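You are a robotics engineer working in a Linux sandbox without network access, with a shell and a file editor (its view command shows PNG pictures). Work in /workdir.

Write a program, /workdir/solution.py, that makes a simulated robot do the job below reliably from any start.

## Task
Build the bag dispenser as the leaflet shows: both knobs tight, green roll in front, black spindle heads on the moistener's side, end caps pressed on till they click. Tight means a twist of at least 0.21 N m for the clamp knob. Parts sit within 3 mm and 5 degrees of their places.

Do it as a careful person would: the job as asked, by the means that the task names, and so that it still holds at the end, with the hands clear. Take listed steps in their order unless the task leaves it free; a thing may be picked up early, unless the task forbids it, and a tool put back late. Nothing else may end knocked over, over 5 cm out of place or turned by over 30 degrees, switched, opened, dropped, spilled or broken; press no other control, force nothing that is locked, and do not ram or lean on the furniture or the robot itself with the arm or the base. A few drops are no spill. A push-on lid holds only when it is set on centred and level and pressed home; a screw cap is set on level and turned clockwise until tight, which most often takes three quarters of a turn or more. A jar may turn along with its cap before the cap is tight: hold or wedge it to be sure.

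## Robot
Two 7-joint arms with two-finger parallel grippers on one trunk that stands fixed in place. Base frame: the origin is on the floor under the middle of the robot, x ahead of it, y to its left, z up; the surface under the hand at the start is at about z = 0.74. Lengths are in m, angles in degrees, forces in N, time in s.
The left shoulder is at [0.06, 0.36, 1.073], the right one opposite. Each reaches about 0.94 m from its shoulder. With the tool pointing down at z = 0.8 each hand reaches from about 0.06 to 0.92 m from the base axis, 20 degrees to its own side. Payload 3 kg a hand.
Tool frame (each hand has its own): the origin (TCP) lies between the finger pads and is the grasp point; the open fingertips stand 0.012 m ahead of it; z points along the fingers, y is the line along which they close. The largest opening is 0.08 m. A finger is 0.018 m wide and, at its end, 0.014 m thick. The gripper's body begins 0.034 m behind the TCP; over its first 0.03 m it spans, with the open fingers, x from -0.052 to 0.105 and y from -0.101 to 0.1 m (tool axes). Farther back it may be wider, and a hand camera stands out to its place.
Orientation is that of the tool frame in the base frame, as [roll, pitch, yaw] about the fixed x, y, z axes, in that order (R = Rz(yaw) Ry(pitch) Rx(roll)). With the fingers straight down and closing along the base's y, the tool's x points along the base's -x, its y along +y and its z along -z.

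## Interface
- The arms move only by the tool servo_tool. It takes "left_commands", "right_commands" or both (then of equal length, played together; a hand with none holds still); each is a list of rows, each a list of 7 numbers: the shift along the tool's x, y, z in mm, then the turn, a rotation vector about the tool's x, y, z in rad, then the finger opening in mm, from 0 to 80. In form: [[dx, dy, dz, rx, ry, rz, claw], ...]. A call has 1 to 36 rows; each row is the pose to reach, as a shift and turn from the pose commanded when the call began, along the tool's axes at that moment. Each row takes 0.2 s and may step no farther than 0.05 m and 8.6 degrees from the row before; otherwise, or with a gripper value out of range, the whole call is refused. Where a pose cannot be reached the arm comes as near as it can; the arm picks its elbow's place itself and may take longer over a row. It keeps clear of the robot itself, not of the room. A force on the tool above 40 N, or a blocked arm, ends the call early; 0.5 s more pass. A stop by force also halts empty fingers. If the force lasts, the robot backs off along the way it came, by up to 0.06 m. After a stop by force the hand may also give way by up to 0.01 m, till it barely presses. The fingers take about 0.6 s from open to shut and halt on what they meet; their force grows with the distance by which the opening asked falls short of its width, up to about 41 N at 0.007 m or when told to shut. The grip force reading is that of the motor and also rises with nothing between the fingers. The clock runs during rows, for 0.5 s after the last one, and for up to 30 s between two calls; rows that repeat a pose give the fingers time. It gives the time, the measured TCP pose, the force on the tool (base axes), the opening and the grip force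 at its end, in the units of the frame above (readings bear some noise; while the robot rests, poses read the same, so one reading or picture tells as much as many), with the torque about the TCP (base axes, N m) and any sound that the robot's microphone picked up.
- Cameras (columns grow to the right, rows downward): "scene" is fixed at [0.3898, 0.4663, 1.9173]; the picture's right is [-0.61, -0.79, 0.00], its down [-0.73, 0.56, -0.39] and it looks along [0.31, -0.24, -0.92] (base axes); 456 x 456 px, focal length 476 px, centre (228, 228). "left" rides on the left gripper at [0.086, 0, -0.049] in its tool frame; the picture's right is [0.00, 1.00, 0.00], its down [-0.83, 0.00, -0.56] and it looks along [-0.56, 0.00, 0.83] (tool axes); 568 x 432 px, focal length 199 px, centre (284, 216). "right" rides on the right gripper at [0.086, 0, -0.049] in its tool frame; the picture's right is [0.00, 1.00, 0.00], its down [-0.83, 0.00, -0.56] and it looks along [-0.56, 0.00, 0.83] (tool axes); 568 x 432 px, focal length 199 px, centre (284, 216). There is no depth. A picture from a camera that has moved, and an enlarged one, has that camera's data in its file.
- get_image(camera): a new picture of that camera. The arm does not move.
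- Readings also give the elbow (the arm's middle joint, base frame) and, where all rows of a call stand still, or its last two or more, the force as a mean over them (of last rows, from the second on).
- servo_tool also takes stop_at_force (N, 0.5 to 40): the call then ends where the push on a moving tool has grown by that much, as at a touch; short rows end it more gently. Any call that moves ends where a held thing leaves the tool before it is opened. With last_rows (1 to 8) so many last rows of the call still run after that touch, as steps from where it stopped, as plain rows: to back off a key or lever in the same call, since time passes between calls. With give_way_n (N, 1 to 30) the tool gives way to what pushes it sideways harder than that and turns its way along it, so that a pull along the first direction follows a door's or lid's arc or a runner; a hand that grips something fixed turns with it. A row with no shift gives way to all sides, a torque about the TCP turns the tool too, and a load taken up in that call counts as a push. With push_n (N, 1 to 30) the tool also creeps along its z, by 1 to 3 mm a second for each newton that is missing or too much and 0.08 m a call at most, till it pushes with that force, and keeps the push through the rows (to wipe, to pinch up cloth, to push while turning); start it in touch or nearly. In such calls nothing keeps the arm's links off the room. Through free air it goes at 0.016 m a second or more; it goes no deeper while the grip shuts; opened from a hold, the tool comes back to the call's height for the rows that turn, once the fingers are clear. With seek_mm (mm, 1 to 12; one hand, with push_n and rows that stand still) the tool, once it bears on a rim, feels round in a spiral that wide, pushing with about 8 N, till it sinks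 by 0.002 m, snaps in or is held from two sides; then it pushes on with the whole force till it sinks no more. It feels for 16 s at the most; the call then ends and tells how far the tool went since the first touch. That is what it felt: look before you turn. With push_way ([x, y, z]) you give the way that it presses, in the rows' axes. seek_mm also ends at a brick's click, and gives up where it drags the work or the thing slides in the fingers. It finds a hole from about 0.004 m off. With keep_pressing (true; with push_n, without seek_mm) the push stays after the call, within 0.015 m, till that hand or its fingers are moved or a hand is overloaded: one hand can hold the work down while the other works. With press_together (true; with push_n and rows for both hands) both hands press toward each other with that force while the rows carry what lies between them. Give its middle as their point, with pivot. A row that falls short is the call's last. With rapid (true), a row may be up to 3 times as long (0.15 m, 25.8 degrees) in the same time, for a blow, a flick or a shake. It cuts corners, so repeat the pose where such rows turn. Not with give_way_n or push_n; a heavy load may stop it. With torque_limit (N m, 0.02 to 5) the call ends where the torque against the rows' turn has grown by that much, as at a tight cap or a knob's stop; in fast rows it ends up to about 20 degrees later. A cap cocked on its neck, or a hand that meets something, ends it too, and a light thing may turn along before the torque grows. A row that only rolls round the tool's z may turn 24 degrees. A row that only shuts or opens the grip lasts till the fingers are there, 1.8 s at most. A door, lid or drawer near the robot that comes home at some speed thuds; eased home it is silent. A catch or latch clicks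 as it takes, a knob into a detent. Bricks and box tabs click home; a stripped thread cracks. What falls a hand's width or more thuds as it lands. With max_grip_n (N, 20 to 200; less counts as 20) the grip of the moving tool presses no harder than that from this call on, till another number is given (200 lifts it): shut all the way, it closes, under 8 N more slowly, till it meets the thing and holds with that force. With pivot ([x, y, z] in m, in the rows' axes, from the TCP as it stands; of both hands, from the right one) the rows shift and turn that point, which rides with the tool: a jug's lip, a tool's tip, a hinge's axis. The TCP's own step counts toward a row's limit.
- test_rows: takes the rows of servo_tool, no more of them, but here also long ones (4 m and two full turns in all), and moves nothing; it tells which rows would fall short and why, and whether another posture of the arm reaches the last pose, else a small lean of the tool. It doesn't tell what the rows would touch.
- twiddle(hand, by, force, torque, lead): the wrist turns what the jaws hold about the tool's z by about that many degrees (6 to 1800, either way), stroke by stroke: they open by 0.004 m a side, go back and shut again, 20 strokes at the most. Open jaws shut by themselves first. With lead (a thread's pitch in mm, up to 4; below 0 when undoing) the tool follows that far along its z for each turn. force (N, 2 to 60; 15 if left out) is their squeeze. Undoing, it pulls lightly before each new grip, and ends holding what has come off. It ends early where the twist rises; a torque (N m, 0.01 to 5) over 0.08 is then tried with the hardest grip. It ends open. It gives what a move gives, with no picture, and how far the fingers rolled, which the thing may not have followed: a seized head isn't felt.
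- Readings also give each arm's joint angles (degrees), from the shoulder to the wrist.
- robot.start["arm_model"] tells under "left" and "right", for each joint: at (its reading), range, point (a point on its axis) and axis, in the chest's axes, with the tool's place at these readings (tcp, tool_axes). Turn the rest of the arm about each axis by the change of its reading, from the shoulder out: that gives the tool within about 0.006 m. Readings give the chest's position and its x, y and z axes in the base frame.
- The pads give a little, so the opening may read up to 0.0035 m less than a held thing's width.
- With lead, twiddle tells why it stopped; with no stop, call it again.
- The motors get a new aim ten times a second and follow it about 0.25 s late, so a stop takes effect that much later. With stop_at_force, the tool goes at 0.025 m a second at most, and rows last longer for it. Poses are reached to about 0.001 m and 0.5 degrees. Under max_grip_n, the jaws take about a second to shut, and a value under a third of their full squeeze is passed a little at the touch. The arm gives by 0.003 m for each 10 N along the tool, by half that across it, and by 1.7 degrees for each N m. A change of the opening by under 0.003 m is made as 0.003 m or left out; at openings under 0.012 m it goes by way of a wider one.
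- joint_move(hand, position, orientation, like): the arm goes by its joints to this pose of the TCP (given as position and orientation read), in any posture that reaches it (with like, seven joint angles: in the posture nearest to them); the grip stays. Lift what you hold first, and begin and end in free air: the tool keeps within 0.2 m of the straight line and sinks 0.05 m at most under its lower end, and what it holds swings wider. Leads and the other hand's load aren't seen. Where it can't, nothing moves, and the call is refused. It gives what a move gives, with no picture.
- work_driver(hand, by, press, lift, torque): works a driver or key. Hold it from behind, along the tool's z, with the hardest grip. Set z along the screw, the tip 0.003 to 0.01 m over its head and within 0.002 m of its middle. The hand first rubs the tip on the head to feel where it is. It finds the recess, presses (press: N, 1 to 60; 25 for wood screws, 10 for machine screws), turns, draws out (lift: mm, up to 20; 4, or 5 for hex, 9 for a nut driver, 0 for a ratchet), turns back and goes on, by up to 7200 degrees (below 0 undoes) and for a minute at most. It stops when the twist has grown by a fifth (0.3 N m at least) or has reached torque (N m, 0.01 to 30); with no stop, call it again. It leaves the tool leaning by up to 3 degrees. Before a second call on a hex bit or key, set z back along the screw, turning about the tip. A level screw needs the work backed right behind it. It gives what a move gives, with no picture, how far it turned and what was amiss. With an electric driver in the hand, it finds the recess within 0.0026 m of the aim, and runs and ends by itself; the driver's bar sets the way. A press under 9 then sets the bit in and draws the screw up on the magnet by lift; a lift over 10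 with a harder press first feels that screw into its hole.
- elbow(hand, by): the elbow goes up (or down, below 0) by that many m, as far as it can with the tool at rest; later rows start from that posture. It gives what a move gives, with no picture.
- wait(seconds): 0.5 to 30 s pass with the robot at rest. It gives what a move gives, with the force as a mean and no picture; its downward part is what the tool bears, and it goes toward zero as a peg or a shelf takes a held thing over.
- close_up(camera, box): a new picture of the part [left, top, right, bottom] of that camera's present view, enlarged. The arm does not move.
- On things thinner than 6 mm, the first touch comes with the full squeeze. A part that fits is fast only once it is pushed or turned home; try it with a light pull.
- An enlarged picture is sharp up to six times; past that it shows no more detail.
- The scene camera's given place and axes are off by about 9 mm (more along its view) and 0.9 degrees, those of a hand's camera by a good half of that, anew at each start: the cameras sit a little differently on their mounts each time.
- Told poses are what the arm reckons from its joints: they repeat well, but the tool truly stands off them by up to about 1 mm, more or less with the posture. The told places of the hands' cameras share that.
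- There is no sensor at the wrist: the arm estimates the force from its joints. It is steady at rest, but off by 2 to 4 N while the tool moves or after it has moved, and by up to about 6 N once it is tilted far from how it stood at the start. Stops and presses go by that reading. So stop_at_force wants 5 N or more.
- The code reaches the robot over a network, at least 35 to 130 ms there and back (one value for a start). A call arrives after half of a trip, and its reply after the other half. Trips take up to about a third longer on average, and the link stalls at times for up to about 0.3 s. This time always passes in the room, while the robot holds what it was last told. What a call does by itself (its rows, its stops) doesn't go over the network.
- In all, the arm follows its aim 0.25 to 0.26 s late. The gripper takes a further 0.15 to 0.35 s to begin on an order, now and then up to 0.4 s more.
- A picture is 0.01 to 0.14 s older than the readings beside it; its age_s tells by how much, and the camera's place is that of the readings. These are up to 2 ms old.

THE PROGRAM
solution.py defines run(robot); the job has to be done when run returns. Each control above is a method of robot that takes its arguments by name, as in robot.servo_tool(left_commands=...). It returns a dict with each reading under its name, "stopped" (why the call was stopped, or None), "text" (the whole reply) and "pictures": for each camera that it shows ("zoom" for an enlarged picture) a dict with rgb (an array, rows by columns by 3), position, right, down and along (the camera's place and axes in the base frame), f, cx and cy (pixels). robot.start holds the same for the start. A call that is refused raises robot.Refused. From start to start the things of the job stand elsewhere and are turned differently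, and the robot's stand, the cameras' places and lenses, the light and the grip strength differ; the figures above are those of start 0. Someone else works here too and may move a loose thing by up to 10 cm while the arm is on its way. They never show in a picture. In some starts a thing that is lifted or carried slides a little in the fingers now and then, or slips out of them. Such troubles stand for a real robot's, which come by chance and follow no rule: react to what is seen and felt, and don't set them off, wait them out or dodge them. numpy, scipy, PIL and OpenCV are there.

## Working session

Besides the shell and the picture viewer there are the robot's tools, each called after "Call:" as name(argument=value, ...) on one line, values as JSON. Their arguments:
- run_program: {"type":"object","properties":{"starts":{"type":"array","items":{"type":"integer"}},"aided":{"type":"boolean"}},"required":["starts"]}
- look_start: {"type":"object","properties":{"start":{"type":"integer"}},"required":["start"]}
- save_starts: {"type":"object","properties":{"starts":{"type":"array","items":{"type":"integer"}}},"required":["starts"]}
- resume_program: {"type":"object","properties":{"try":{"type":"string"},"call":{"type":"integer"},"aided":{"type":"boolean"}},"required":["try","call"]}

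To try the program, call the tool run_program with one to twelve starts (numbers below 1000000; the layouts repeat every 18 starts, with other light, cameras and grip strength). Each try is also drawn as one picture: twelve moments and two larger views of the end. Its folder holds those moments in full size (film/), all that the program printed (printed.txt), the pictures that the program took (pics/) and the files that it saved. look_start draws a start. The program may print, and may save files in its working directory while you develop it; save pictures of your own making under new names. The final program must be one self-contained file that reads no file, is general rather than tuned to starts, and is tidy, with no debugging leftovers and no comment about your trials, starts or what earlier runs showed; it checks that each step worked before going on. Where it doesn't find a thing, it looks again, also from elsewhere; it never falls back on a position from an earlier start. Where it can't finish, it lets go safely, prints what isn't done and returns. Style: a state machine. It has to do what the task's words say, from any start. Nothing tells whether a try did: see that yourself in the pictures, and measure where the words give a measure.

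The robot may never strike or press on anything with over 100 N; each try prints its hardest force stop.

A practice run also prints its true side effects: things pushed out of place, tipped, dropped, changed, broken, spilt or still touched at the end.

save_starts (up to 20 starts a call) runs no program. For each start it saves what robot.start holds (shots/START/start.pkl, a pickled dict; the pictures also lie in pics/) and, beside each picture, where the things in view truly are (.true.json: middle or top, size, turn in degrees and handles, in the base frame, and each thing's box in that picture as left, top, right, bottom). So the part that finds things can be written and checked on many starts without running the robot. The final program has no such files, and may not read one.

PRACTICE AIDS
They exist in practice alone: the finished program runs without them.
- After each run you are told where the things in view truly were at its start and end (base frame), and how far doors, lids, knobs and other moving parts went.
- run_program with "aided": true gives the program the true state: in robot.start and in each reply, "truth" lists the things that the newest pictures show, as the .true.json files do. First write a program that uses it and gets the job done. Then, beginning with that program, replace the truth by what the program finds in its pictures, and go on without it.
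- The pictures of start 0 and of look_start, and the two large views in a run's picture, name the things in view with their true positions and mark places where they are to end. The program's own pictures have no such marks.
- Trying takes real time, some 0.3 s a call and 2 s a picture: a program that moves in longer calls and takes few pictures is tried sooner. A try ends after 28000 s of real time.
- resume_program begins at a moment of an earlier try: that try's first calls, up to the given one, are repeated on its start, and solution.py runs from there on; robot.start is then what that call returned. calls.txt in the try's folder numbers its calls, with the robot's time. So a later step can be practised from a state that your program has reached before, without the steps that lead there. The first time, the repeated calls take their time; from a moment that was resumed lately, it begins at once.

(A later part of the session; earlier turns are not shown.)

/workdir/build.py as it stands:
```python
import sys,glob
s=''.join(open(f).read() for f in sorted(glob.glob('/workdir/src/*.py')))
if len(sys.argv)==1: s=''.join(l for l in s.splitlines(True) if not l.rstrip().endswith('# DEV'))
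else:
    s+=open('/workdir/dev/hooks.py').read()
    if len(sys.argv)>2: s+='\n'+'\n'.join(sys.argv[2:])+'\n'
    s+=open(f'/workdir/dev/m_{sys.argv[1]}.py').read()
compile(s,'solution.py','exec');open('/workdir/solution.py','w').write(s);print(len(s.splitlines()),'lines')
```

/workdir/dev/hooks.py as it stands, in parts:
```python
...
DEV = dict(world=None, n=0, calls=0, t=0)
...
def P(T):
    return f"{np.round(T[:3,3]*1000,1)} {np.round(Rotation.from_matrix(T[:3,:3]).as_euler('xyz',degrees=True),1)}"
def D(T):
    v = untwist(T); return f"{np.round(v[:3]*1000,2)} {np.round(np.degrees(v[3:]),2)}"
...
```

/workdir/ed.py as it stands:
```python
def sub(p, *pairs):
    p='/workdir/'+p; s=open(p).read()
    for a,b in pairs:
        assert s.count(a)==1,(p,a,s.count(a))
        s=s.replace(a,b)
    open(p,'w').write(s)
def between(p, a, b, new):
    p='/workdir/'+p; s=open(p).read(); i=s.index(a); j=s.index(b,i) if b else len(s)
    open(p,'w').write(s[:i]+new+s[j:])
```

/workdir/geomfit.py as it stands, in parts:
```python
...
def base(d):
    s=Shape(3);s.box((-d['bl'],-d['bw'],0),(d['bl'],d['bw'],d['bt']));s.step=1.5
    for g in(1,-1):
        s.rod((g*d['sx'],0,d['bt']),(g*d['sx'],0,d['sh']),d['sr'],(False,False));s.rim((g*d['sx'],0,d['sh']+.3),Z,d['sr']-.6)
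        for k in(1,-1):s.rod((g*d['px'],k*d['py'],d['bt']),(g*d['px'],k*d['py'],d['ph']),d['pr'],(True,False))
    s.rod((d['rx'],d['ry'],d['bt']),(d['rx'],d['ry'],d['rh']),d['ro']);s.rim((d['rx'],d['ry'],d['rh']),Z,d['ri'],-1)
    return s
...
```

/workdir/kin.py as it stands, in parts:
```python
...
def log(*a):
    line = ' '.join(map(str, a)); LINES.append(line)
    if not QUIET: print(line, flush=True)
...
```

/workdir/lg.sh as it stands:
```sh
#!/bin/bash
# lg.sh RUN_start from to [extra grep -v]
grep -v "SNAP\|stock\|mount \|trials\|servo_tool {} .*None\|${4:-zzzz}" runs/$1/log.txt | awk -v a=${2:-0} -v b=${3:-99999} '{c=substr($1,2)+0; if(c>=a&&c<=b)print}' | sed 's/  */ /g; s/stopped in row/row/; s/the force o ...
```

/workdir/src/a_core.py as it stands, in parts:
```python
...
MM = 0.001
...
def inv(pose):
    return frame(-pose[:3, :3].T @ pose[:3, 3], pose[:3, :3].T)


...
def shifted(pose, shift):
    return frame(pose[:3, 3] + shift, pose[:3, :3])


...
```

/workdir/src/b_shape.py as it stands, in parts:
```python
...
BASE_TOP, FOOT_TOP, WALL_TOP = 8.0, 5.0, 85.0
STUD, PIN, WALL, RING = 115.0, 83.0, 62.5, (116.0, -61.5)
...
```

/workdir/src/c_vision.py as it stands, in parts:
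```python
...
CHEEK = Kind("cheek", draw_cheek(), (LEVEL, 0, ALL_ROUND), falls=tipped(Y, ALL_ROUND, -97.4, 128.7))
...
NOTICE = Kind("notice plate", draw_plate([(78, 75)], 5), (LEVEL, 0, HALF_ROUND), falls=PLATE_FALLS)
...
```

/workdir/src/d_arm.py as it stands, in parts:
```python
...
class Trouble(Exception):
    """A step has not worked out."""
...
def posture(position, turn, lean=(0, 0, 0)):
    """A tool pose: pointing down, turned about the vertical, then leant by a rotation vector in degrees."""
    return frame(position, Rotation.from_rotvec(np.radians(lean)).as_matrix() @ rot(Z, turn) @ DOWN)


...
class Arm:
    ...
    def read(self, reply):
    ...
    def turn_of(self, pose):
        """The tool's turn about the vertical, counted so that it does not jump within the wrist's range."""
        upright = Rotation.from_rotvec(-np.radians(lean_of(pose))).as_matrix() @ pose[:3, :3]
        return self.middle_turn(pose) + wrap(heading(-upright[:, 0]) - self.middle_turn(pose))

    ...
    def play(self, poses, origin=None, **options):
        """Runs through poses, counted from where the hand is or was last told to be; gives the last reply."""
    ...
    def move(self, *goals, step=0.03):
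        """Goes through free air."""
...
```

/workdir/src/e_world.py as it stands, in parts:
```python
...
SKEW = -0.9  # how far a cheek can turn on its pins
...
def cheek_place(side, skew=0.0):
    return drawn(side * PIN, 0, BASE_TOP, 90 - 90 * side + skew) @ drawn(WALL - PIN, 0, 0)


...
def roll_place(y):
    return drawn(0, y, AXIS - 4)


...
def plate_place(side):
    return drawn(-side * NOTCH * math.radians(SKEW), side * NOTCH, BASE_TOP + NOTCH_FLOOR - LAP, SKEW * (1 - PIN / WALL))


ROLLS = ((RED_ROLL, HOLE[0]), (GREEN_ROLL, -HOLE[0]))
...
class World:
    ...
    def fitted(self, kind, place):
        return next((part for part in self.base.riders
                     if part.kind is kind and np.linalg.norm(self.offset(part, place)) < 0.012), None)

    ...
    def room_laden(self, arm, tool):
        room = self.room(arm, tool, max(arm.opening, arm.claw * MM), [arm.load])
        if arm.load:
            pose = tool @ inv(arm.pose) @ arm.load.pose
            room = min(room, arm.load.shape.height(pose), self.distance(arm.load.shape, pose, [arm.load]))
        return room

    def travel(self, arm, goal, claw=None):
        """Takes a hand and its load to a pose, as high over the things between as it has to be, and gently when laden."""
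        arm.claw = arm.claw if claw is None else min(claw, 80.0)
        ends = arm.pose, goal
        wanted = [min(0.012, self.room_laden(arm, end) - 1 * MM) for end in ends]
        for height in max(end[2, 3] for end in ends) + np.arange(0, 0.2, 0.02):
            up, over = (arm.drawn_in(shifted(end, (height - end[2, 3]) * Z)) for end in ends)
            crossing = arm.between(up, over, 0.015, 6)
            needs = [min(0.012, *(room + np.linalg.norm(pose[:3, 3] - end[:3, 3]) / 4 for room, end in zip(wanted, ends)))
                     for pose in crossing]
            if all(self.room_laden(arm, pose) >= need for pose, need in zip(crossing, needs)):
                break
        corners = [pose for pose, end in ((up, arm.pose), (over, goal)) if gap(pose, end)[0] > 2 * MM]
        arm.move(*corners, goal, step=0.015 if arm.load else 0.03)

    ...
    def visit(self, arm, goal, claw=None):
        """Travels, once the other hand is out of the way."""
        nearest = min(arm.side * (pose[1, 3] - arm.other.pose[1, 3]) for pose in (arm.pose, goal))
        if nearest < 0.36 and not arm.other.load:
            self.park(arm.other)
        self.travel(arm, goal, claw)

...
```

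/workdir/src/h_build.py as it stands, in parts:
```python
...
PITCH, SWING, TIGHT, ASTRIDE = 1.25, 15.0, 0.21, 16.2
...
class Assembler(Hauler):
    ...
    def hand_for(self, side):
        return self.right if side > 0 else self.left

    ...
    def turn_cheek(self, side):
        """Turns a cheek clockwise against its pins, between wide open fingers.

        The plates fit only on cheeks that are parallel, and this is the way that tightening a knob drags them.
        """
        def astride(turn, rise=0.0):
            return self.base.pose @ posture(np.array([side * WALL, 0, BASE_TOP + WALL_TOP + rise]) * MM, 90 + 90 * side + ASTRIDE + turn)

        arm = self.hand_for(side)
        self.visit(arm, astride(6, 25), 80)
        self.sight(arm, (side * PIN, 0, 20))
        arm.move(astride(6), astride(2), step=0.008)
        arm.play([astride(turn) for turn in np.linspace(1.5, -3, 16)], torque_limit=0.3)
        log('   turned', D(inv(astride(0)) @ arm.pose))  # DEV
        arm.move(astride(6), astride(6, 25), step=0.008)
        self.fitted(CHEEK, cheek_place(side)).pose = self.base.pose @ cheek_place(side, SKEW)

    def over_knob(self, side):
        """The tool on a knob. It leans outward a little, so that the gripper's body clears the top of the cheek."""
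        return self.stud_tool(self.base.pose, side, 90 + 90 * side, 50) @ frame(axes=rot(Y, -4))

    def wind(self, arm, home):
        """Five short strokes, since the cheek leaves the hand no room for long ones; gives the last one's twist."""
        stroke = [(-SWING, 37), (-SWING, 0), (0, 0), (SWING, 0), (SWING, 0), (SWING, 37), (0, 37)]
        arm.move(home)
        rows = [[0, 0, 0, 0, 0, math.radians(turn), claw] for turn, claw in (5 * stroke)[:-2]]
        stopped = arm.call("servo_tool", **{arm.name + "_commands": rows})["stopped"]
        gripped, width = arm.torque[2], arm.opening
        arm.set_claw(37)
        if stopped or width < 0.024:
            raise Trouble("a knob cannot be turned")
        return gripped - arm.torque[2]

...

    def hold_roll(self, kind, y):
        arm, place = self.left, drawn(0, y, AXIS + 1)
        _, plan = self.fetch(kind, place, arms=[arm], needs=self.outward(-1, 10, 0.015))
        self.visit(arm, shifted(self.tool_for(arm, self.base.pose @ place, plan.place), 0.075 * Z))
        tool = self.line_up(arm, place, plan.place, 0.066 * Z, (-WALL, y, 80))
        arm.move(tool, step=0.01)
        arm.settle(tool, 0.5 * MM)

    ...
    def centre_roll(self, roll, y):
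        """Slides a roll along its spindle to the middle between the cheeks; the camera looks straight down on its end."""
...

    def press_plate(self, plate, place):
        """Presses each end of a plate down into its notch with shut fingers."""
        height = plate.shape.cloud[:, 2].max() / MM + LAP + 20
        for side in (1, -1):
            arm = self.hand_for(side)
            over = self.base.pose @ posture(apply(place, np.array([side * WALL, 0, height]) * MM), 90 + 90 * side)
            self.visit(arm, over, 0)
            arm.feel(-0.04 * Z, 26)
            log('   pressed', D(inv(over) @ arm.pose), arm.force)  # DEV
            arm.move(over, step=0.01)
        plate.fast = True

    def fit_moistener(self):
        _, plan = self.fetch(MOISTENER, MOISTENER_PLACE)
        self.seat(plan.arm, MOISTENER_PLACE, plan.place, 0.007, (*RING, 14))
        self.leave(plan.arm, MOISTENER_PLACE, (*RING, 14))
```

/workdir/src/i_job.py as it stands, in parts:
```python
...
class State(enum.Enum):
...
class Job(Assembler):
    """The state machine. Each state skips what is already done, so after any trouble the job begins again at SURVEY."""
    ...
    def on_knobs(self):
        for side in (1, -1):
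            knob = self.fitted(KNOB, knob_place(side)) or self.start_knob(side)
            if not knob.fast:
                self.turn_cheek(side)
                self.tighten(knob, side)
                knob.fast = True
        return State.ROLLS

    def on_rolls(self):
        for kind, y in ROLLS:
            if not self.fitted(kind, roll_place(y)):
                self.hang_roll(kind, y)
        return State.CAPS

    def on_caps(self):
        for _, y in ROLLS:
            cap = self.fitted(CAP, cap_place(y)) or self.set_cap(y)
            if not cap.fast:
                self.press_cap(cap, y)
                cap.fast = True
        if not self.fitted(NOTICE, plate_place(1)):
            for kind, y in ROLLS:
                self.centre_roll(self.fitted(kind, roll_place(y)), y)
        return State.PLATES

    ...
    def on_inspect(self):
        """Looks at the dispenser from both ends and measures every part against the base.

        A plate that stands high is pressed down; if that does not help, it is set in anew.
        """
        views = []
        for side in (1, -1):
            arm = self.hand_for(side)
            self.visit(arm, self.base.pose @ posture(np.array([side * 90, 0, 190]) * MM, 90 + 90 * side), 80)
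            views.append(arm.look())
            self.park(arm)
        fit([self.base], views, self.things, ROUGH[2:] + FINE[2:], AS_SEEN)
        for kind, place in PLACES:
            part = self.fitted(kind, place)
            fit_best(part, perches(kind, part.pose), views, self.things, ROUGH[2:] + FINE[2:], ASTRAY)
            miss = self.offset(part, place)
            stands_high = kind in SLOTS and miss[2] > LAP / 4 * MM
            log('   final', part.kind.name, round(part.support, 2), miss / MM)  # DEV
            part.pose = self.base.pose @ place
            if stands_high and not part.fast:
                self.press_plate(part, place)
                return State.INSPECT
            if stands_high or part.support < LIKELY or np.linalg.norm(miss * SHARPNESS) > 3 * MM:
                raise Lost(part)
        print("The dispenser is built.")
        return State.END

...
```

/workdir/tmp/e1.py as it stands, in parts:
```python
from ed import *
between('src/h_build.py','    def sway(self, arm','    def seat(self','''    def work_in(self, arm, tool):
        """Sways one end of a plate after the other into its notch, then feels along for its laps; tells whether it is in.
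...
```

```bash
cd /workdir && W=200 ./lg.sh 073_start170 0 99999 | grep -av "final \(cheek\|knob\|spindle\|end cap\|moist\|red\|green\)" | head -60
```

```text
[872 0s v0] STATE SURVEY
[872 0s v0] STATE INSPECT
[878 1866s v2] final notice plate 0.73 [-1.35 -0.28 3.1 ]
[880 1878s v2] right servo_tool {'stop_at_force': 26} [730.9 -57. 899.6] [-179.6 -0.5 -89.3] F [-1.2 -0.5 2.4] M [0. -0.08 0.03] w 0.0 27.9 | row 18 (right hand): touch
[880 1878s v2] pressed [0.4 -2.25 8.95] [0.36 0.39 0.53] [-1.2 -0.5 2.4]
[884 1894s v2] left servo_tool {'stop_at_force': 26} [726.8 68.7 893. ] [179.7 0.5 91.2] F [1.4 -0.6 1.4] M [0.23 0.01 0.26] w 0.0 27.7 | row 22 (left hand): touch
[884 1894s v2] pressed [0.37 1.48 15.3 ] [-0.27 -0.39 0.03] [1.4 -0.6 1.4]
[885 1895s v2] STATE INSPECT
[892 1919s v4] final notice plate 0.8 [-0.46 -0.51 3.33]
[892 1919s v4] TROUBLE INSPECT the notice plate is not where it was thought to be
[892 1919s v4] STATE RECOVER
[892 1919s v4] STATE SURVEY
[915 1983s v15] reclaim notice plate 0.8316022274152157 [-1.08 -0.04 4.17]
[922 2012s v18] examine notice plate 0.84 [727.4 6.3 808.8] [0. -3. -88.7]
[922 2012s v18] STATE BASE
[922 2012s v18] STATE CHEEKS
[922 2012s v18] STATE KNOBS
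[922 2012s v18] STATE ROLLS
[922 2012s v18] STATE CAPS
[923 2020s v18] left servo_tool {} [694.1 -30.6 892.1] [179.3 0.3 91.2] F [1.8 -1.1 0.2] M [0.22 0.02 0.01] w 60.0 0.1 | row 26 (left hand): the force on the tool passed its limit at 40 N (the reading
[923 2020s v18] missed [-1.51 1.95 -25.79] [-0.64 -0.25 0.28] row 26 (left hand): the force on the tool passed its limit at 40 N (the readings are from after the stop); the commanded pose is now the m
[923 2020s v18] TROUBLE CAPS the left hand did not get there: row 26 (left hand): the force on the tool passed its limit at 40 N (the readings are from after the stop); the commanded pose is now the m
[923 2020s v18] STATE RECOVER
[926 2028s v18] STATE SURVEY
[943 2062s v26] STATE BASE
[943 2062s v26] STATE CHEEKS
[943 2062s v26] STATE KNOBS
[943 2062s v26] STATE ROLLS
[943 2062s v26] STATE CAPS
[944 2076s v26] left servo_tool {} [693.2 -29.9 890.8] [177.4 0.2 91.7] F [-2.6 -0.6 1.1] M [0.29 -0.01 0.31] w 59.6 0.1 | row 13 (left hand): the force on the tool passed its limit at 45 N (the readi
[944 2076s v26] missed [-1.21 1.53 -24.49] [-2.54 -0.14 -0.42] row 13 (left hand): the force on the tool passed its limit at 45 N (the readings are from after the stop); the commanded pose is now the 
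[944 2076s v26] TROUBLE CAPS the left hand did not get there: row 13 (left hand): the force on the tool passed its limit at 45 N (the readings are from after the stop); the commanded pose is now the m
[944 2076s v26] STATE RECOVER
[947 2085s v26] STATE SURVEY
[964 2119s v34] STATE BASE
[964 2119s v34] STATE CHEEKS
[964 2119s v34] STATE KNOBS
[964 2119s v34] STATE ROLLS
[964 2119s v34] STATE CAPS
[965 2132s v34] left servo_tool {} [695.2 -29.9 891.2] [177.6 0.2 91.9] F [1.6 0.1 2.4] M [0.24 0.23 0.35] w 59.6 0.0 | row 13 (left hand): the force on the tool passed its limit at 45 N (the readings
[965 2132s v34] missed [-0.93 3.53 -24.89] [-2.34 -0.13 -0.63] row 13 (left hand): the force on the tool passed its limit at 45 N (the readings are from after the stop); the commanded pose is now the 
[965 2132s v34] TROUBLE CAPS the left hand did not get there: row 13 (left hand): the force on the tool passed its limit at 45 N (the readings are from after the stop); the commanded pose is now the m
[965 2132s v34] STATE RECOVER
[968 2142s v34] STATE SURVEY
[985 2176s v42] STATE BASE
[985 2176s v42] STATE CHEEKS
[985 2176s v42] STATE KNOBS
[985 2176s v42] STATE ROLLS
[985 2176s v42] STATE CAPS
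[986 2190s v42] left servo_tool {} [695.4 -30.1 890.8] [177.5 -0.1 92.1] F [-0.2 0.7 2.2] M [0.01 0.09 0.31] w 59.4 0.1 | row 13 (left hand): the force on the tool passed its limit at 44 N (the readin
[986 2190s v42] missed [-1.31 3.64 -24.49] [-2.44 0.17 -0.73] row 13 (left hand): the force on the tool passed its limit at 44 N (the readings are from after the stop); the commanded pose is now the m
[986 2190s v42] TROUBLE CAPS the left hand did not get there: row 13 (left hand): the force on the tool passed its limit at 44 N (the readings are from after the stop); the commanded pose is now the m
[986 2190s v42] STATE RECOVER
[989 2199s v42] STATE SURVEY
[1006 2234s v50] STATE BASE
[1006 2234s v50] STATE CHEEKS
[1006 2234s v50] STATE KNOBS
[1006 2234s v50] STATE ROLLS
[1006 2234s v50] STATE CAPS
[1007 2247s v50] left servo_tool {} [694.9 -30.4 891. ] [177.6 0.4 91.8] F [0.2 -0.2 2.6] M [0.18 0.11 0.13] w 59.4 0.2 | row 13 (left hand): the force on the tool passed its limit at 43 N (the readin
```

View /workdir/runs/073_start170/film.png

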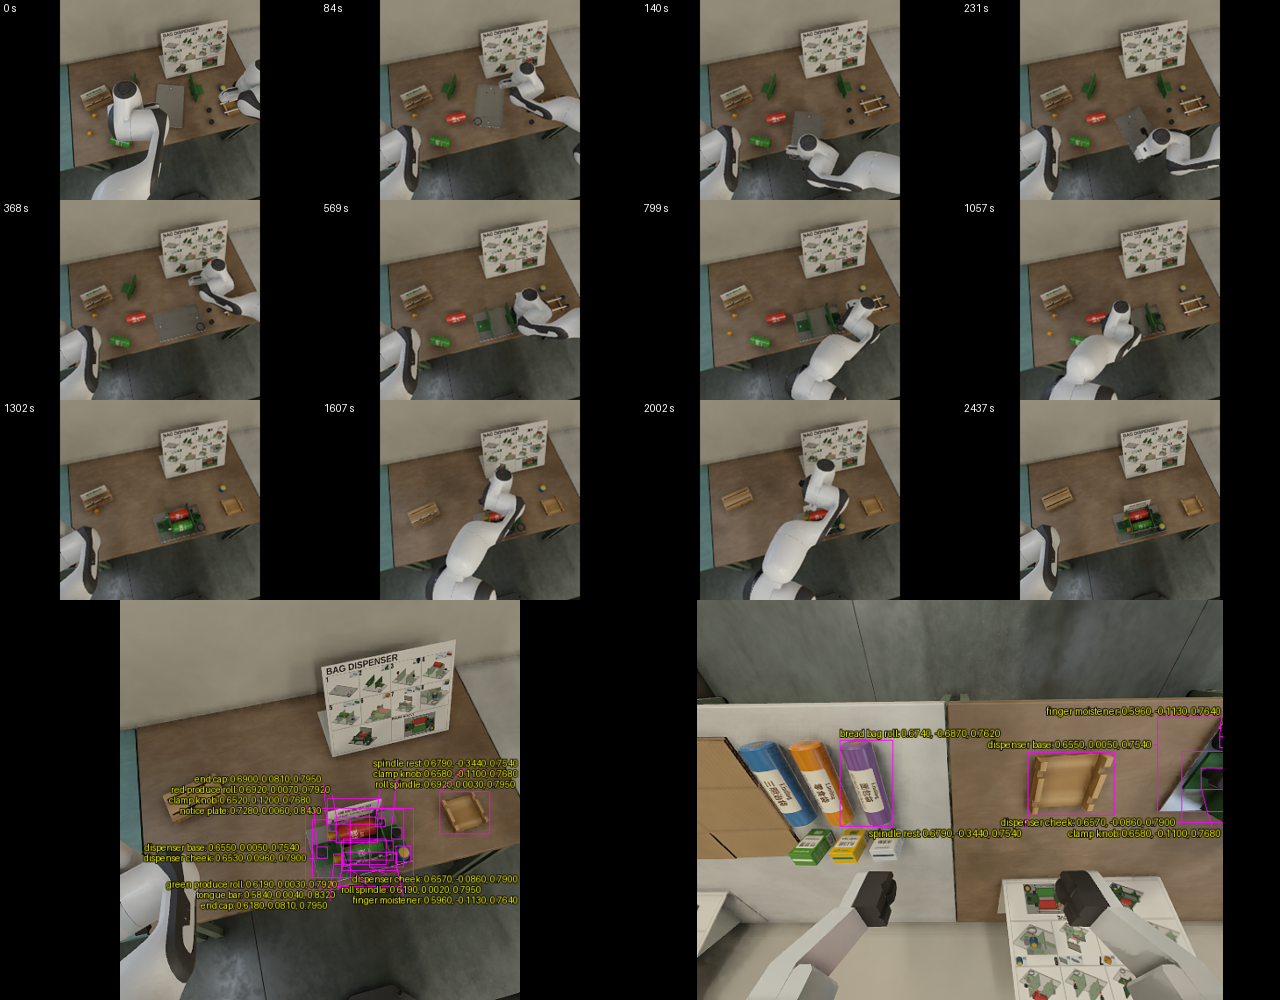

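```bash
cd /workdir && for d in runs/06[3-9]_* runs/07[0-2]_*; do echo -n "${d#runs/}:"; grep -a "   turned" $d/log.txt | sed 's/.*\] \[//; s/\]//' | awk '{printf " %s", $3}'; echo -n " | "; done | sed 's/_start/./g' | fold -w 200; echo; grep -a -B1 "   turned" runs/072_start170/log.txt | sed 's/  */ /g' | cut -c1-260
```

```text
063.136: 1.36 1.11 | 063.137: 1.41 0.98 | 063.138: 1.13 0.96 | 063.139: 1.6 1.2 | 063.140: 0.81 1.37 | 063.141: 1.16 1.59 | 064.129: 1.14 1.29 | 064.132: 1.4 1.31 | 064.137: 1.47 0.86 | 065.142: 1.13 
0.8 | 065.143: 1.39 1.27 | 065.144: 1.17 1.03 | 065.145: 0.98 1.08 | 065.146: 1.15 1.39 | 065.147: 1.09 1.53 | 066.148: 1.3 1.19 | 066.149: 1.11 1.05 | 066.150: 1.36 0.71 0.9 0.95 1.16 | 066.151: 1.27
 1.24 | 066.152: 1.27 1.03 | 066.153: 1.15 1.13 | 067.150: 1.16 1.48 | 067.153: 1.18 1.2 | 067.154: 0.89 1.36 | 067.155: 1.15 1.22 | 067.156: 1.02 0.96 | 067.157: 1.34 0.96 | 068.158: 1.24 0.99 | 068.
159: 1.33 1.19 | 068.160: 1.17 1. | 068.161: 1.17 1.12 | 068.162: 1.11 0.98 | 068.163: 1.08 1.39 | 069.164: 1.33 1.47 | 069.165: 1.19 1.19 | 069.166: 1.18 1. | 069.167: 1.25 1.3 | 069.168: 1.05 1.56 |
 069.169: 1.34 1.18 | 070.170: 1.13 0.9 | 070.171: 1.26 1.37 | 070.172: 1.38 1.12 | 071.169: 1.23 1.19 | 071.170: | 072.170: 1.27 1.26 | 
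[301 616s v32] right servo_tool {'torque_limit': 0.3} [647.4 -34.9 831.7] [180. 0. -76.1] F [-1.1 0.6 -0.6] M [ 0.05 -0.28 0.11] w 80.0 0.0 | stopped in row 14 (right hand): the torque grew by the amount asked; the commanded pose is now the measured one {}
[301 616s v32] turned [0.24 0.33 0.81] [-0.04 -0. 1.27]
--
[401 929s v58] left servo_tool {'torque_limit': 0.3} [650. 88.9 833.2] [179.7 0. 103.2] F [ 2.6 1.6 -1.3] M [-0.03 0.21 0.36] w 80.0 0.1 | stopped in row 12 (left hand): the torque grew by the amount asked; the commanded pose is now the measured one {}
[401 929s v58] turned [-0.04 -0.17 -0.4 ] [-0.35 -0.07 1.26]
```

```bash
cd /workdir && PYTHONPATH=.:$PYTHONPATH python3 - <<'EOF'
from ed import *
import re
s=open('src/h_build.py').read()
a=s.index("    def press_plate(");b=s.index("    def fit_moistener(")
open('src/h_build.py','w').write(s[:a]+s[b:])
sub('src/i_job.py',
("""        \"\"\"Looks at the dispenser from both ends and measures every part against the base.

        A plate that stands high is pressed down; if that does not help, it is set in anew.
        \"\"\"""","""        \"\"\"Looks at the dispenser from both ends and measures every part against the base.\"\"\""""),
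("""            if stands_high and not part.fast:
                self.press_plate(part, place)
                return State.INSPECT
""",""),
("""        if not self.fitted(NOTICE, plate_place(1)):
            for kind, y in ROLLS:
                self.centre_roll(self.fitted(kind, roll_place(y)), y)
""","""        for kind, y in ROLLS:
            roll = self.fitted(kind, roll_place(y))
            if not roll.fast:
                self.centre_roll(roll, y)
                roll.fast = True
"""),
("""                self.turn_cheek(side)
                self.tighten(knob, side)
""","""                skew = self.turn_cheek(side)
                self.tighten(knob, side)
                if self.turn_cheek(side) > skew + 0.7:
                    self.loosen(side)
                    raise Trouble("a cheek has turned on its pins")
"""))
sub('src/h_build.py',
("""        \"\"\"Turns a cheek clockwise against its pins, between wide open fingers.
""","""        \"\"\"Turns a cheek clockwise against its pins, between wide open fingers; gives the angle at which it holds.
"""),
("""        log('   turned', D(inv(astride(0)) @ arm.pose))  # DEV
""","""        angle = arm.turn_of(arm.pose) - arm.turn_of(astride(0))
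        log('   turned', D(inv(astride(0)) @ arm.pose), round(angle, 2))  # DEV
"""),
("""        self.fitted(CHEEK, cheek_place(side)).pose = self.base.pose @ cheek_place(side, SKEW)
""","""        self.fitted(CHEEK, cheek_place(side)).pose = self.base.pose @ cheek_place(side, SKEW)
        return angle
"""),
("""    def wind(self, arm, home):
""","""    def wind(self, arm, home, swing=SWING):
"""),
("""        stroke = [(-SWING, 37), (-SWING, 0), (0, 0), (SWING, 0), (SWING, 0), (SWING, 37), (0, 37)]""",
 """        stroke = [(-swing, 37), (-swing, 0), (0, 0), (swing, 0), (swing, 0), (swing, 37), (0, 37)]"""),
("""    def hold_roll(self, kind, y):""","""    def loosen(self, side):
        arm = self.hand_for(side)
        self.visit(arm, shifted(self.over_knob(side), 0.03 * Z), 42)
        for _ in range(2):
            twist = self.wind(arm, self.over_knob(side), -SWING)
            log('   unwound', twist)  # DEV

    def hold_roll(self, kind, y):"""))
sub('src/e_world.py',
("""        wanted = [min(0.012, self.room_laden(arm, end) - 1 * MM) for end in ends]
""","""        wanted = [min(0.012, self.room_laden(arm, end) - 1 * MM) for end in ends]
        if wanted[1] < -1 * MM: log('   TIGHT goal', arm.name, round(wanted[1] / MM + 1, 1), P(goal))  # DEV
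        if wanted[1] < -0.01:
            raise Trouble(f"something is where the {arm.name} hand has to go")
"""))
EOF
sed -i 's/            twist = self.wind(arm, self.over_knob(side), -SWING)/            self.wind(arm, self.over_knob(side), -SWING)/; /log(.   unwound., twist)  # DEV/d' src/h_build.py
cat > dev/m_knock.py <<'EOF'
# turns each cheek counter-clockwise before its knob is first tightened, to practise the check that follows
KNOCKED = set(); _tighten = Assembler.tighten; _wind = Assembler.wind
def tighten(self, knob, side):
    if side not in KNOCKED:
        KNOCKED.add(side); arm = self.hand_for(side)
        def astride(turn, rise=0.0):
            return self.base.pose @ posture(np.array([side * WALL, 0, BASE_TOP + WALL_TOP + rise]) * MM, 90 + 90 * side - ASTRIDE - turn)
        arm.move(astride(6, 25), astride(6), astride(2), step=0.008)
        arm.play([astride(turn) for turn in np.linspace(1.5, -3, 16)], torque_limit=0.3)
        log('   KNOCK', D(inv(astride(0)) @ arm.pose))
        arm.move(astride(6), astride(6, 25), step=0.008)
    _tighten(self, knob, side)
def wind(self, arm, home, swing=SWING):
    t = _wind(self, arm, home, swing)
    if swing < 0: log('   unwound', round(t, 2))
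    return t
Assembler.tighten = tighten; Assembler.wind = wind
def run(robot):
    Job(robot).run()
EOF
cat kin.py | head -60
```

```text
# offline kinematic harness: whole job on true layouts, no vision, no physics
from off import *
import time, traceback
QUIET = os.environ.get('V') is None
LINES = []
def log(*a):
    line = ' '.join(map(str, a)); LINES.append(line)
    if not QUIET: print(line, flush=True)
import off
for k, v in dict(log=log, snap=lambda *a: None, report=lambda *a: None).items(): setattr(off, k, v)
class Refused(Exception): pass
class Fake:
    Refused = Refused
    def __init__(self, w): self.w = w; self.t = 0; self.calls = 0; self.warn = collections.Counter(); self.picks = 0; self.held = {}
    def width(self, arm, pose):
        pts = np.stack(np.meshgrid([-6, 0, 6], np.arange(-40, 40.1, .5), [-4, 2, 8, 11]), -1).reshape(-1, 3) * MM
        pts = pts[np.abs(pts[:, 1]) <= arm.opening / 2 + 1e-4]
        ys = [pts[t.shape.distance(apply(inv(t.pose) @ pose, pts)) < 0, 1] for t in self.w.things]
        for t, y in zip(self.w.things, ys):
            if t.kind is CHEEK and len(y): return 0.005
        ys = np.concatenate(ys); return float(np.ptp(ys)) if len(ys) else 0.0
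    def servo_tool(self, **k):
        r = dict(stopped=None, time_s=self.t, text='x'); self.calls += 1
        for a in self.w.arms:
            pose, opening = a.pose, a.opening; rows = k.get(a.name + '_commands')
            if rows:
                assert 1 <= len(rows) <= 36
                prev = a.pose
                for n, row in enumerate(rows):
                    pose = a.pose @ twist(np.r_[np.array(row[:3]) * MM, row[3:6]]); d, an = gap(prev, pose); prev = pose
                    if d > .0501 or an > 8.6: raise Refused(f'step {d} {an}')
                    where = next(f.name for f in traceback.extract_stack()[::-1] if f.name not in ('servo_tool', 'call', 'play', 'move', 'travel', 'visit', 'settle', 'feel', 'set_claw', '<genexpr>')) if n == 0 else where
                    if a.strain(pose) > 1.15: self.warn[f'strain {where}'] += 1
                    if n % 2 == 0 or n == len(rows) - 1:
                        if clearance(a.hand(), pose, a.other.hand(), a.other.pose) < 0.012: self.warn[f'hands {where}'] += 1
                        if where not in ('haul', 'slide_block', 'back_up', 'centre_roll', 'seat', 'put_down', 'set_cap', 'press_cap', 'release', 'grasp'):
                            if self.w.room(a, pose, a.opening, [a.load]) < -1 * MM: self.warn[f'room {where}'] += 1
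                self.t += .2 * len(rows) + .5
                claw = rows[-1][6] * MM
                opening = claw if claw > 0 else a.opening if a.load else self.width(a, pose)
            r.update({a.name + '_position': pose[:3, 3], a.name + '_orientation': Rotation.from_matrix(pose[:3, :3]).as_euler('xyz', degrees=True),
                      a.name + '_gripper_width': opening, a.name + '_contact_force': [0, 0, 0], a.name + '_torque': [0, 0, 0], a.name + '_finger_force': 0, a.name + '_joint angles': [0] * 7})
        return r
class Dry(Job):
    def measure(self, *a, **k): return True
    def sight(self, *a, **k): pass
    def on_survey(self): self.tour(); return State.BASE
    def tighten(self, knob, side):
        arm = self.hand_for(side); self.visit(arm, shifted(self.over_knob(side), 0.03 * Z), 42); arm.move(self.over_knob(side)); knob.pose = self.base.pose @ knob_place(side)
        arm.move(shifted(self.over_knob(side), 0.06 * Z))
    def squeeze(self): return True
    def inspect(self, *a, **k): return np.zeros(3)
    def on_inspect(self): self.done = True; return State.END
Arm.look = lambda *a, **k: None
Arm.call = off._call
def dry(s):
    t = true_world(s); w = Dry(t.left.robot); w.things, w.base, w.block, w.top = t.things, t.base, t.block, t.top; w.done = False
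    for c in w.all_of(CAP):
        if c.pose[1, 0] > 0: c.pose = c.pose @ drawn(0, 0, 0, 180)
    rb = Fake(w)
```

```bash
cd /workdir && tail -14 kin.py; (V=1 timeout 560 python3 kin.py 0 1 2 3 4 5 6 7 8 > tmp/k0.txt 2>&1 & V=1 timeout 560 python3 kin.py 9 10 11 12 13 14 15 16 17 > tmp/k1.txt 2>&1; wait); grep -h "TIGHT" tmp/k0.txt tmp/k1.txt | sort -k4 -n | head; grep -h "^[0-9]* " tmp/k0.txt tmp/k1.txt | cut -c1-200 | head -30
```

```text
        if c.pose[1, 0] > 0: c.pose = c.pose @ drawn(0, 0, 0, 180)
    rb = Fake(w)
    for a in w.arms: a.robot = rb
    LINES.clear(); return w, rb
def summary(s, w, rb, t0):
    takes = [l.split()[1] for l in LINES if l.startswith('take')]
    print(s, 'OK ' if w.done else 'FAIL', f'{time.time()-t0:.0f}s sim {rb.t:.0f} hauls', sum('haul' in l for l in LINES), 'takes', len(takes), dict(collections.Counter(takes) - collections.Counter(cheek=2, knob=2, red=1, green=1, spindle=2, end=2, notice=1, tongue=1, moistener=1)),
          dict(rb.warn), set(l[:110] for l in LINES if 'TROUBLE' in l), flush=True)
if __name__ == '__main__':
    import io, contextlib
    for s in map(int, sys.argv[1:]):
        t0 = time.time(); w, rb = dry(s)
        with contextlib.redirect_stdout(io.StringIO() if QUIET else sys.stdout): w.run()
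        summary(s, w, rb, t0)
   haul 3 (0, 1) left 0 0.0 [0 0 0] 0.0 [644.6  49.7 766. ] [ 180.    0. -170.]
   haul 7 (-1, 0) left 270 0.0 [0 0 0] 0.0 [539.5  32.7 766. ] [180.   0. 100.]
   haul 4 (-1, 0) left 270 0.0 [0 0 0] 0.0 [480.4  22.3 766. ] [180.   0. 100.]
   haul 3 (0, -1) left 180 0.0 [0 0 0] 0.0 [479.   91.9 766. ] [180.   0.  -5.]
   haul 3 (0, -1) left 180 0.0 [0 0 0] 0.0 [494.1 158.1 766. ] [180.   0. -20.]
   haul 3 (0, -1) left 180 0.0 [0 0 0] 0.0 [525.8 218.1 766. ] [180.   0. -35.]
   haul 1 (0, -1) left 195 15.0 [0 0 0] 0.0 [539.7 236.  766. ] [180.   0. -25.]
   haul 3 (1, 0) left 270 0.0 [0 0 0] 0.0 [574.4 204.9 766. ] [180.   0.  50.]
   haul 1 (1, 0) left 270 0.0 [0 0 0] 0.0 [585.9 195.3 766. ] [180.   0.  50.]
   haul 5 (0, -1) left 0 0.0 [0 0 0] 0.0 [675.4 265.5 766. ] [180.   0. 115.]
   haul 5 (0, -1) left 0 0.0 [0 0 0] 0.0 [659.9  31.9 766. ] [180.   0.  90.]
   haul 3 (1, 0) left 90 0.0 [0 0 0] 0.0 [661.4 -14.5 766. ] [-180.    0. -180.]
   haul 1 (1, 0) left 90 0.0 [0 0 0] 0.0 [661.4 -29.5 766. ] [180.   0. 180.]
   short [ 0.  0. -3.]
   left cheek [-0.  0.  0.]
   short [ 0.  0. -3.]
   left cheek [-0.  0.  0.]
   short [ 0. -0. -3.]
   left knob [-0.  0.  0.]
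   turned [0. 0. 0.] [-0. -0.  3.] -3.0
   turned [0. 0. 0.] [-0. -0.  3.] -3.0
   short [-0.  0. -3.]
   left knob [-0.  0.  0.]
   turned [0. 0. 0.] [-0. -0.  3.] -3.0
   turned [0. 0. 0.] [-0. -0.  3.] -3.0
   cap [-1.8  0.   0. ]
   left end cap [0. 0. 0.]
   cap True 0.0
   cap [-1.8 -0.   0. ]
   left end cap [ 0. -0.  0.]
```

```bash
cd /workdir && grep -hE "^[0-9]+ (OK|FAIL)" tmp/k0.txt tmp/k1.txt | cut -c1-150; python3 build.py knock
```

```text
0 OK  19s sim 744 hauls 13 takes 14 {'end': 1} {'room turn_cheek': 12, 'room thread': 1} set()
1 OK  19s sim 894 hauls 28 takes 13 {} {'room turn_cheek': 12, 'room thread': 1} set()
2 OK  9s sim 711 hauls 12 takes 13 {} {'room turn_cheek': 12, 'room thread': 1} set()
3 OK  22s sim 804 hauls 20 takes 13 {} {'room turn_cheek': 12, 'room thread': 1} set()
4 OK  15s sim 706 hauls 13 takes 13 {} {'room turn_cheek': 12, 'room thread': 1} set()
5 OK  17s sim 682 hauls 7 takes 15 {'knob': 1, 'end': 1} {'room turn_cheek': 12, 'room sink': 1, 'room thread': 1} set()
6 OK  8s sim 564 hauls 2 takes 13 {} {'room turn_cheek': 12, 'room thread': 1} set()
7 OK  9s sim 576 hauls 1 takes 13 {} {'room sink': 2, 'room turn_cheek': 12, 'room thread': 1} set()
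8 OK  11s sim 785 hauls 17 takes 14 {'end': 1} {'room turn_cheek': 12, 'room thread': 1} set()
9 OK  16s sim 740 hauls 15 takes 13 {} {'room sink': 2, 'room turn_cheek': 12, 'room thread': 1} set()
10 OK  16s sim 782 hauls 16 takes 15 {'knob': 1, 'end': 1} {'room sink': 2, 'room turn_cheek': 12, 'room thread': 1} set()
11 OK  6s sim 576 hauls 1 takes 13 {} {'room turn_cheek': 12, 'room thread': 1} set()
12 OK  8s sim 608 hauls 4 takes 13 {} {'room turn_cheek': 12, 'room thread': 1} set()
13 OK  10s sim 751 hauls 15 takes 13 {} {'room turn_cheek': 12, 'room sink': 1, 'room thread': 1} set()
14 OK  21s sim 935 hauls 30 takes 13 {} {'room sink': 1, 'room turn_cheek': 12, 'room thread': 1} set()
15 OK  14s sim 726 hauls 10 takes 15 {'cheek': 1, 'knob': 1} {'room turn_cheek': 12, 'room thread': 1} set()
16 OK  13s sim 690 hauls 10 takes 14 {'red': 1} {'room turn_cheek': 12, 'room thread': 1} set()
17 OK  13s sim 693 hauls 5 takes 16 {'cheek': 1, 'red': 1, 'end': 1} {'room sink': 1, 'room turn_cheek': 12, 'room thread': 1} set()
2555 lines
```

Call:
run_program(starts=[173,170])

```text
start 173: the program ran to its end; ended at 2266 s after 1120 calls; force stops 1, the hardest at 40 N; side effects: none; picture: runs/074_start173/film.png
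truly, at the start (base frame, m): dispenser base middle [0.725, 0.092, 0.754], turned -107.0 degrees; dispenser cheek middle [0.88, -0.218, 0.782], turned -90.0 degrees; dispenser cheek middle [0.964, 0.211, 0.782], turned 27.0 degrees; green produce roll middle [0.611, 0.369, 0.765], turned 176.0 degrees; roll spindle middle [0.666, -0.367, 0.766], turned -176.0 degrees; red produce roll middle [0.717, 0.375, 0.765], turned 167.0 degrees; roll spindle middle [0.726, -0.365, 0.766], turned -176.0 degrees; tongue bar middle [0.84, 0.475, 0.771], turned -111.0 degrees; notice plate middle [0.893, 0.454, 0.785], turned -111.0 degrees; finger moistener middle [0.831, -0.311, 0.756], turned -123.0 degrees; clamp knob middle [0.591, -0.135, 0.755], turned -79.0 degrees; clamp knob middle [0.692, -0.223, 0.755], turned 75.0 degrees; end cap middle [0.649, 0.459, 0.751], turned 179.0 degrees; end cap middle [0.638, 0.502, 0.751], turned -158.0 degrees; spindle rest middle [0.695, -0.354, 0.754], turned -88.0 degrees; plate block middle [0.866, 0.465, 0.75], turned -111.0 degrees
truly, at the end (base frame, m): dispenser base middle [0.783, 0.373, 0.754], turned -126.0 degrees; dispenser cheek middle [0.73, 0.299, 0.79], turned -127.0 degrees; dispenser cheek middle [0.836, 0.446, 0.79], turned 55.0 degrees; green produce roll middle [0.753, 0.392, 0.792], turned -36.0 degrees; roll spindle middle [0.753, 0.391, 0.795], turned 144.0 degrees; red produce roll middle [0.814, 0.352, 0.792], turned -36.0 degrees; roll spindle middle [0.811, 0.349, 0.795], turned -36.0 degrees; tongue bar middle [0.769, 0.547, 0.748], turned -80.0 degrees; notice plate middle [0.84, 0.328, 0.846], turned -126.0 degrees; finger moistener middle [0.831, -0.311, 0.756], turned -123.0 degrees; clamp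 knob middle [0.716, 0.279, 0.768], turned -129.0 degrees; clamp knob middle [0.85, 0.466, 0.768], turned -5.0 degrees; end cap middle [0.857, 0.413, 0.795], turned 144.0 degrees; end cap middle [0.799, 0.455, 0.795], turned 141.0 degrees; bread bag roll middle [0.674, -0.687, 0.762], turned 0.0 degrees; spindle rest middle [0.695, -0.354, 0.754], turned -89.0 degrees
While trying to screw both knobs tight: a cheek has turned on its pins.
While trying to hang the rolls on their spindles: a spindle does not go through.
While trying to set the notice plate and the tongue bar in their notches: the notice plate does not go into its place.
While trying to set the notice plate and the tongue bar in their notches: the notice plate does not go into its place.
While trying to set the notice plate and the tongue bar in their notches: something is in the left hand's way.
While trying to clear the hands: the left hand did not get there: stopped in row 4 (left hand): the force on the tool passed its limit at 40 N (the readings are from after the stop); the commanded pose is now the measured one.
While trying to clear the hands: something is in the left hand's way.
While trying to clear the hands: something is in the left hand's way.
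While trying to clear the hands: something is in the left hand's way.
While trying to clear the hands: something is in the left hand's way.
While trying to clear the hands: something is in the left hand's way.
While trying to clear the hands: something is in the left hand's way.
While trying to clear the hands: something is in the left hand's way.
Not done: set the notice plate and the tongue bar in their notches; put the moistener in its ring; check the finished dispenser.
While trying to clear the left hand: something is in the left hand's way.

start 170: the program ran to its end; ended at 3160 s after 1351 calls; force stops 0; side effects: none; picture: runs/074_start170/film.png
truly, at the start (base frame, m): dispenser base middle [0.781, 0.031, 0.754], turned 161.0 degrees; dispenser cheek middle [0.842, -0.168, 0.782], turned -93.0 degrees; dispenser cheek middle [0.957, 0.261, 0.782], turned 62.0 degrees; green produce roll middle [0.622, 0.36, 0.765], turned 153.0 degrees; roll spindle middle [0.65, -0.358, 0.766], turned -174.0 degrees; red produce roll middle [0.742, 0.249, 0.765], turned 180.0 degrees; roll spindle middle [0.71, -0.354, 0.766], turned -174.0 degrees; tongue bar middle [0.897, 0.455, 0.771], turned -76.0 degrees; notice plate middle [0.951, 0.469, 0.785], turned -76.0 degrees; finger moistener middle [0.807, -0.332, 0.756], turned 44.0 degrees; clamp knob middle [0.609, -0.183, 0.755], turned -84.0 degrees; clamp knob middle [0.684, -0.194, 0.755], turned -71.0 degrees; end cap middle [0.717, 0.53, 0.751], turned 157.0 degrees; end cap middle [0.82, 0.492, 0.751], turned 149.0 degrees; spindle rest middle [0.679, -0.344, 0.754], turned -86.0 degrees
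truly, at the end (base frame, m): dispenser base middle [0.658, 0.153, 0.754], turned -69.0 degrees; dispenser cheek middle [0.689, 0.068, 0.79], turned -71.0 degrees; dispenser cheek middle [0.626, 0.239, 0.79], turned 111.0 degrees; green produce roll middle [0.626, 0.138, 0.791], turned 21.0 degrees; roll spindle middle [0.626, 0.137, 0.795], turned -159.0 degrees; red produce roll middle [0.692, 0.166, 0.792], turned 20.0 degrees; roll spindle middle [0.693, 0.163, 0.795], turned -160.0 degrees; tongue bar middle [0.591, 0.128, 0.828], turned -69.0 degrees; notice plate middle [0.675, -0.188, 0.742], turned 0.0 degrees; finger moistener middle [0.641, 0.022, 0.764], turned 84.0 degrees; clamp knob middle [0.698, 0.045, 0.768], turned -75.0 degrees; clamp knob middle [0.617, 0.261, 0.768], turned -99.0 degrees; end cap middle [0.666, 0.237, 0.795], turned -160.0 degrees; end cap middle [0.598, 0.211, 0.795], turned 21.0 degrees; bread bag roll middle [0.674, -0.687, 0.762], turned 0.0 degrees; spindle rest middle [0.679, -0.344, 0.754], turned -86.0 degrees
While trying to screw both knobs tight: a cheek has turned on its pins.
While trying to check the finished dispenser: the notice plate is not where it was thought to be.
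While trying to check the finished dispenser: the notice plate is not where it was thought to be.
While trying to set the notice plate and the tongue bar in their notches: the notice plate does not go into its place.
While trying to set the notice plate and the tongue bar in their notches: the notice plate is not where it was thought to be.
While trying to find all the parts: not found: base.
While trying to find all the parts: not found: base.
While trying to find all the parts: not found: base.
While trying to find all the parts: not found: base.
While trying to find all the parts: not found: base.
While trying to find all the parts: not found: base.
While trying to find all the parts: not found: base.
While trying to find all the parts: not found: base.
Not done: set the notice plate and the tongue bar in their notches; put the moistener in its ring; check the finished dispenser.
```

```bash
cd /workdir; for s in 173 170; do echo == $s; W=175 ./lg.sh 074_start$s 0 99999 | grep -a "KNOCK\|turned\|unwound\|TROUBLE\|TIGHT\|short\|left notice\|left tongue\|final notice\|final tongue" | cut -c1-130 | head -48; done
```

```text
== 173
[51 120s v16] short [0.23 0.29 -0.55]
[79 165s v24] short [-0.2 0.8 -0.54]
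[107 204s v32] short [0.29 0.03 0.24]
[116 216s v36] turned [-0.06 0.27 0.51] [0.24 0.17 1.07] -1.07
[119 226s v36] KNOCK [0.1 0.26 -0.69] [0.13 0.09 -1.43]
[203 520s v60] turned [-0.15 -0.18 -0.17] [0.16 -0.3 -1.08] 1.08
[208 539s v60] unwound 0.25
[211 553s v60] unwound -0.02
[211 553s v60] TROUBLE KNOBS a cheek has turned on its pins
[237 622s v70] turned [0.54 -0.85 0.1 ] [0.09 -0.06 1.05] -1.05
[272 717s v84] turned [0.35 -0.26 -0.03] [-0.25 -0.08 0.95] -0.95
[296 762s v90] short [-1. 0.41 8.4 ]
[306 778s v94] turned [0.49 0.02 -0.41] [0.27 -0.12 0.88] -0.88
[309 788s v94] KNOCK [0.33 -0.21 -0.31] [-0.04 0.09 -1.72]
[388 1075s v116] turned [0.27 0.11 -0.42] [-0.34 -0.1 0.94] -0.94
[494 1194s v140] TROUBLE ROLLS a spindle does not go through
[810 1689s v227] measure left notice plate 0.83 [0.53 -0.16 0. ] [0. 0. -0.34]
[817 1700s v228] measure left notice plate held 0.79 [0.72 -0.28 -1.07] [-0.03 -0.52 -0.02]
[840 1742s v234] short [2.64 -1.15 14.64]
[863 1778s v240] short [0.11 0.37 6.54]
[865 1782s v240] short [1.73 -0.19 8.94]
[867 1786s v240] short [-2.3 0.5 8.05]
[890 1821s v246] short [-3.63 1.9 14.85]
[891 1823s v246] TROUBLE PLATES the notice plate does not go into its place
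[893 1830s v247] measure left notice plate held 0.75 [5.61 -0.95 -1.26] [-0.41 -4.94 -0.14]
[901 1840s v248] measure left notice plate 0.97 [-0.28 0.25 0. ] [0. 0. -0.31]
[921 1896s v257] measure left notice plate 0.78 [0.58 -0.29 0. ] [0. 0. -0.06]
[928 1906s v258] measure left notice plate held 0.84 [-0.45 -0.05 0.06] [-0.1 -0.27 -0.04]
[951 1948s v264] short [2.07 0.28 15.86]
[974 1983s v270] short [-3.23 1.2 15.27]
[991 2013s v274] short [-0.04 0.31 19.31]
[992 2014s v274] TROUBLE PLATES the notice plate does not go into its place
[995 2023s v275] measure left notice plate held 0.55 [2.43 0.36 0.54] [0.2 -2.99 -0.16]
[1004 2034s v276] measure left notice plate 0.7 [-0.64 2.94 0. ] [0. 0. 0.29]
[1024 2089s v285] measure left notice plate 0.66 [-0.43 -0.53 0. ] [0. 0. 0.44]
[1028 2096s v286] measure left notice plate held 0.6 [1.02 -0.28 0.66] [0.15 -0.97 -0.2 ]
[1045 2133s v290] short [-0.03 0.64 0.28]
[1049 2137s v292] left notice plate [-0.53 0.32 1.07]
[1051 2143s v293] measure left tongue bar 0.71 [0.47 2.83 0. ] [0. 0. 0.39]
[1058 2153s v294] measure left tongue bar held 0.69 [0.09 0.89 0.86] [0.34 0.26 0.19]
[1081 2195s v300] short [0.47 0.14 20.51]
[1098 2224s v304] TROUBLE PLATES something is in the left hand's way
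[1100 2234s v304] TROUBLE RECOVER the left hand did not get there: row 4 (left hand): the force on the tool passed its limit at 40
[1102 2236s v304] TROUBLE RECOVER something is in the left hand's way
[1104 2239s v304] TROUBLE RECOVER something is in the left hand's way
[1106 2242s v304] TROUBLE RECOVER something is in the left hand's way
[1108 2245s v304] TROUBLE RECOVER something is in the left hand's way
[1110 2247s v304] TROUBLE RECOVER something is in the left hand's way
== 170
[169 338s v44] short [0.57 0.5 -1.12]
[203 387s v54] short [0.33 0.13 -0.12]
[231 426s v62] short [-0.1 -0.82 0.59]
[240 438s v66] turned [0.47 -0.08 -0.44] [-0.28 0.17 0.96] -0.96
[243 447s v66] KNOCK [0.49 -0.57 -0.04] [-0.25 0.38 -0.74]
[325 748s v88] turned [0.32 0.63 0.47] [0.13 -0.06 -0.52] 0.52
[330 766s v88] unwound 0.12
[333 782s v88] unwound -0.01
[333 782s v88] TROUBLE KNOBS a cheek has turned on its pins
[359 855s v98] turned [0.81 0.41 -0.16] [0.12 -0.07 1.18] -1.18
[384 918s v108] turned [0.86 0.47 -0.45] [0.28 0.13 1.02] -1.02
[410 964s v114] short [-0.33 -0.11 8.6 ]
[420 979s v118] turned [0.55 0.17 -0.86] [-0.03 0.32 1.03] -1.03
[423 989s v118] KNOCK [0.05 -0.1 0.04] [-0.06 0.25 -1.17]
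[500 1278s v138] turned [0.61 0.02 -0.35] [0.07 0.06 0.82] -0.82
[784 1701s v213] measure left notice plate 0.91 [0.53 -0.55 0. ] [0. 0. -0.04]
[791 1712s v214] measure left notice plate held 0.87 [0.5 -0.25 1.21] [-0.04 -0.35 -0.06]
[808 1750s v218] short [-0.23 0.21 6.01]
[810 1754s v218] short [3.87 0.09 7.61]
[812 1758s v218] short [-2.83 0.11 8.31]
[829 1789s v222] short [-0.49 0.15 5.81]
[831 1793s v222] short [4.91 0.2 3.71]
[835 1797s v224] left notice plate [1.33 -0.07 0.99]
[837 1803s v225] measure left tongue bar 0.65 [-0.92 0.39 0. ] [0. 0. 0.13]
[842 1812s v226] measure left tongue bar held 0.68 [0.45 0.02 0.87] [-0.01 0.01 -0.01]
[860 1851s v230] short [-1.08 -0.34 3.83]
[864 1854s v232] left tongue bar [-0.17 0.45 1.76]
[890 1902s v240] short [0.96 -0. 1.29]
[900 1924s v244] final notice plate 0.84 [-0.16 -0.59 4.14]
[900 1924s v244] TROUBLE INSPECT the notice plate is not where it was thought to be
[932 2014s v259] measure left notice plate 0.93 [0.75 0.06 0.04] [-0. 0. 0.02]
[939 2024s v260] measure left notice plate held 0.86 [0.11 -0.26 0.02] [-0.14 -0.03 -0.05]
[956 2055s v264] short [0.43 0.16 6.96]
[958 2059s v264] short [4.03 0.15 8.46]
[960 2063s v264] short [-2.97 -0.02 8.76]
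[977 2094s v268] short [0.49 -0.09 6.78]
[979 2098s v268] short [3.49 0.29 7.99]
[981 2101s v268] short [-3.42 -0.06 8.48]
[1004 2137s v274] short [-0.46 0.03 6.37]
[1006 2142s v274] short [4.43 0.09 7.88]
[1008 2146s v274] short [-4.76 0.86 4.56]
[1012 2150s v276] left notice plate [-0.21 -0.55 1.31]
[1019 2174s v278] final notice plate 0.78 [-1.29 -0.68 3.93]
[1019 2174s v278] TROUBLE INSPECT the notice plate is not where it was thought to be
[1051 2271s v293] measure left notice plate 0.92 [0.67 0.07 -0.04] [0.01 0. 0.1 ]
[1058 2281s v294] measure left notice plate held 0.88 [0.28 -0.21 0.27] [-0.16 -0.24 -0.06]
[1075 2312s v298] short [-0.08 0.05 7.11]
[1077 2316s v298] short [4.22 -0.09 8.82]
```

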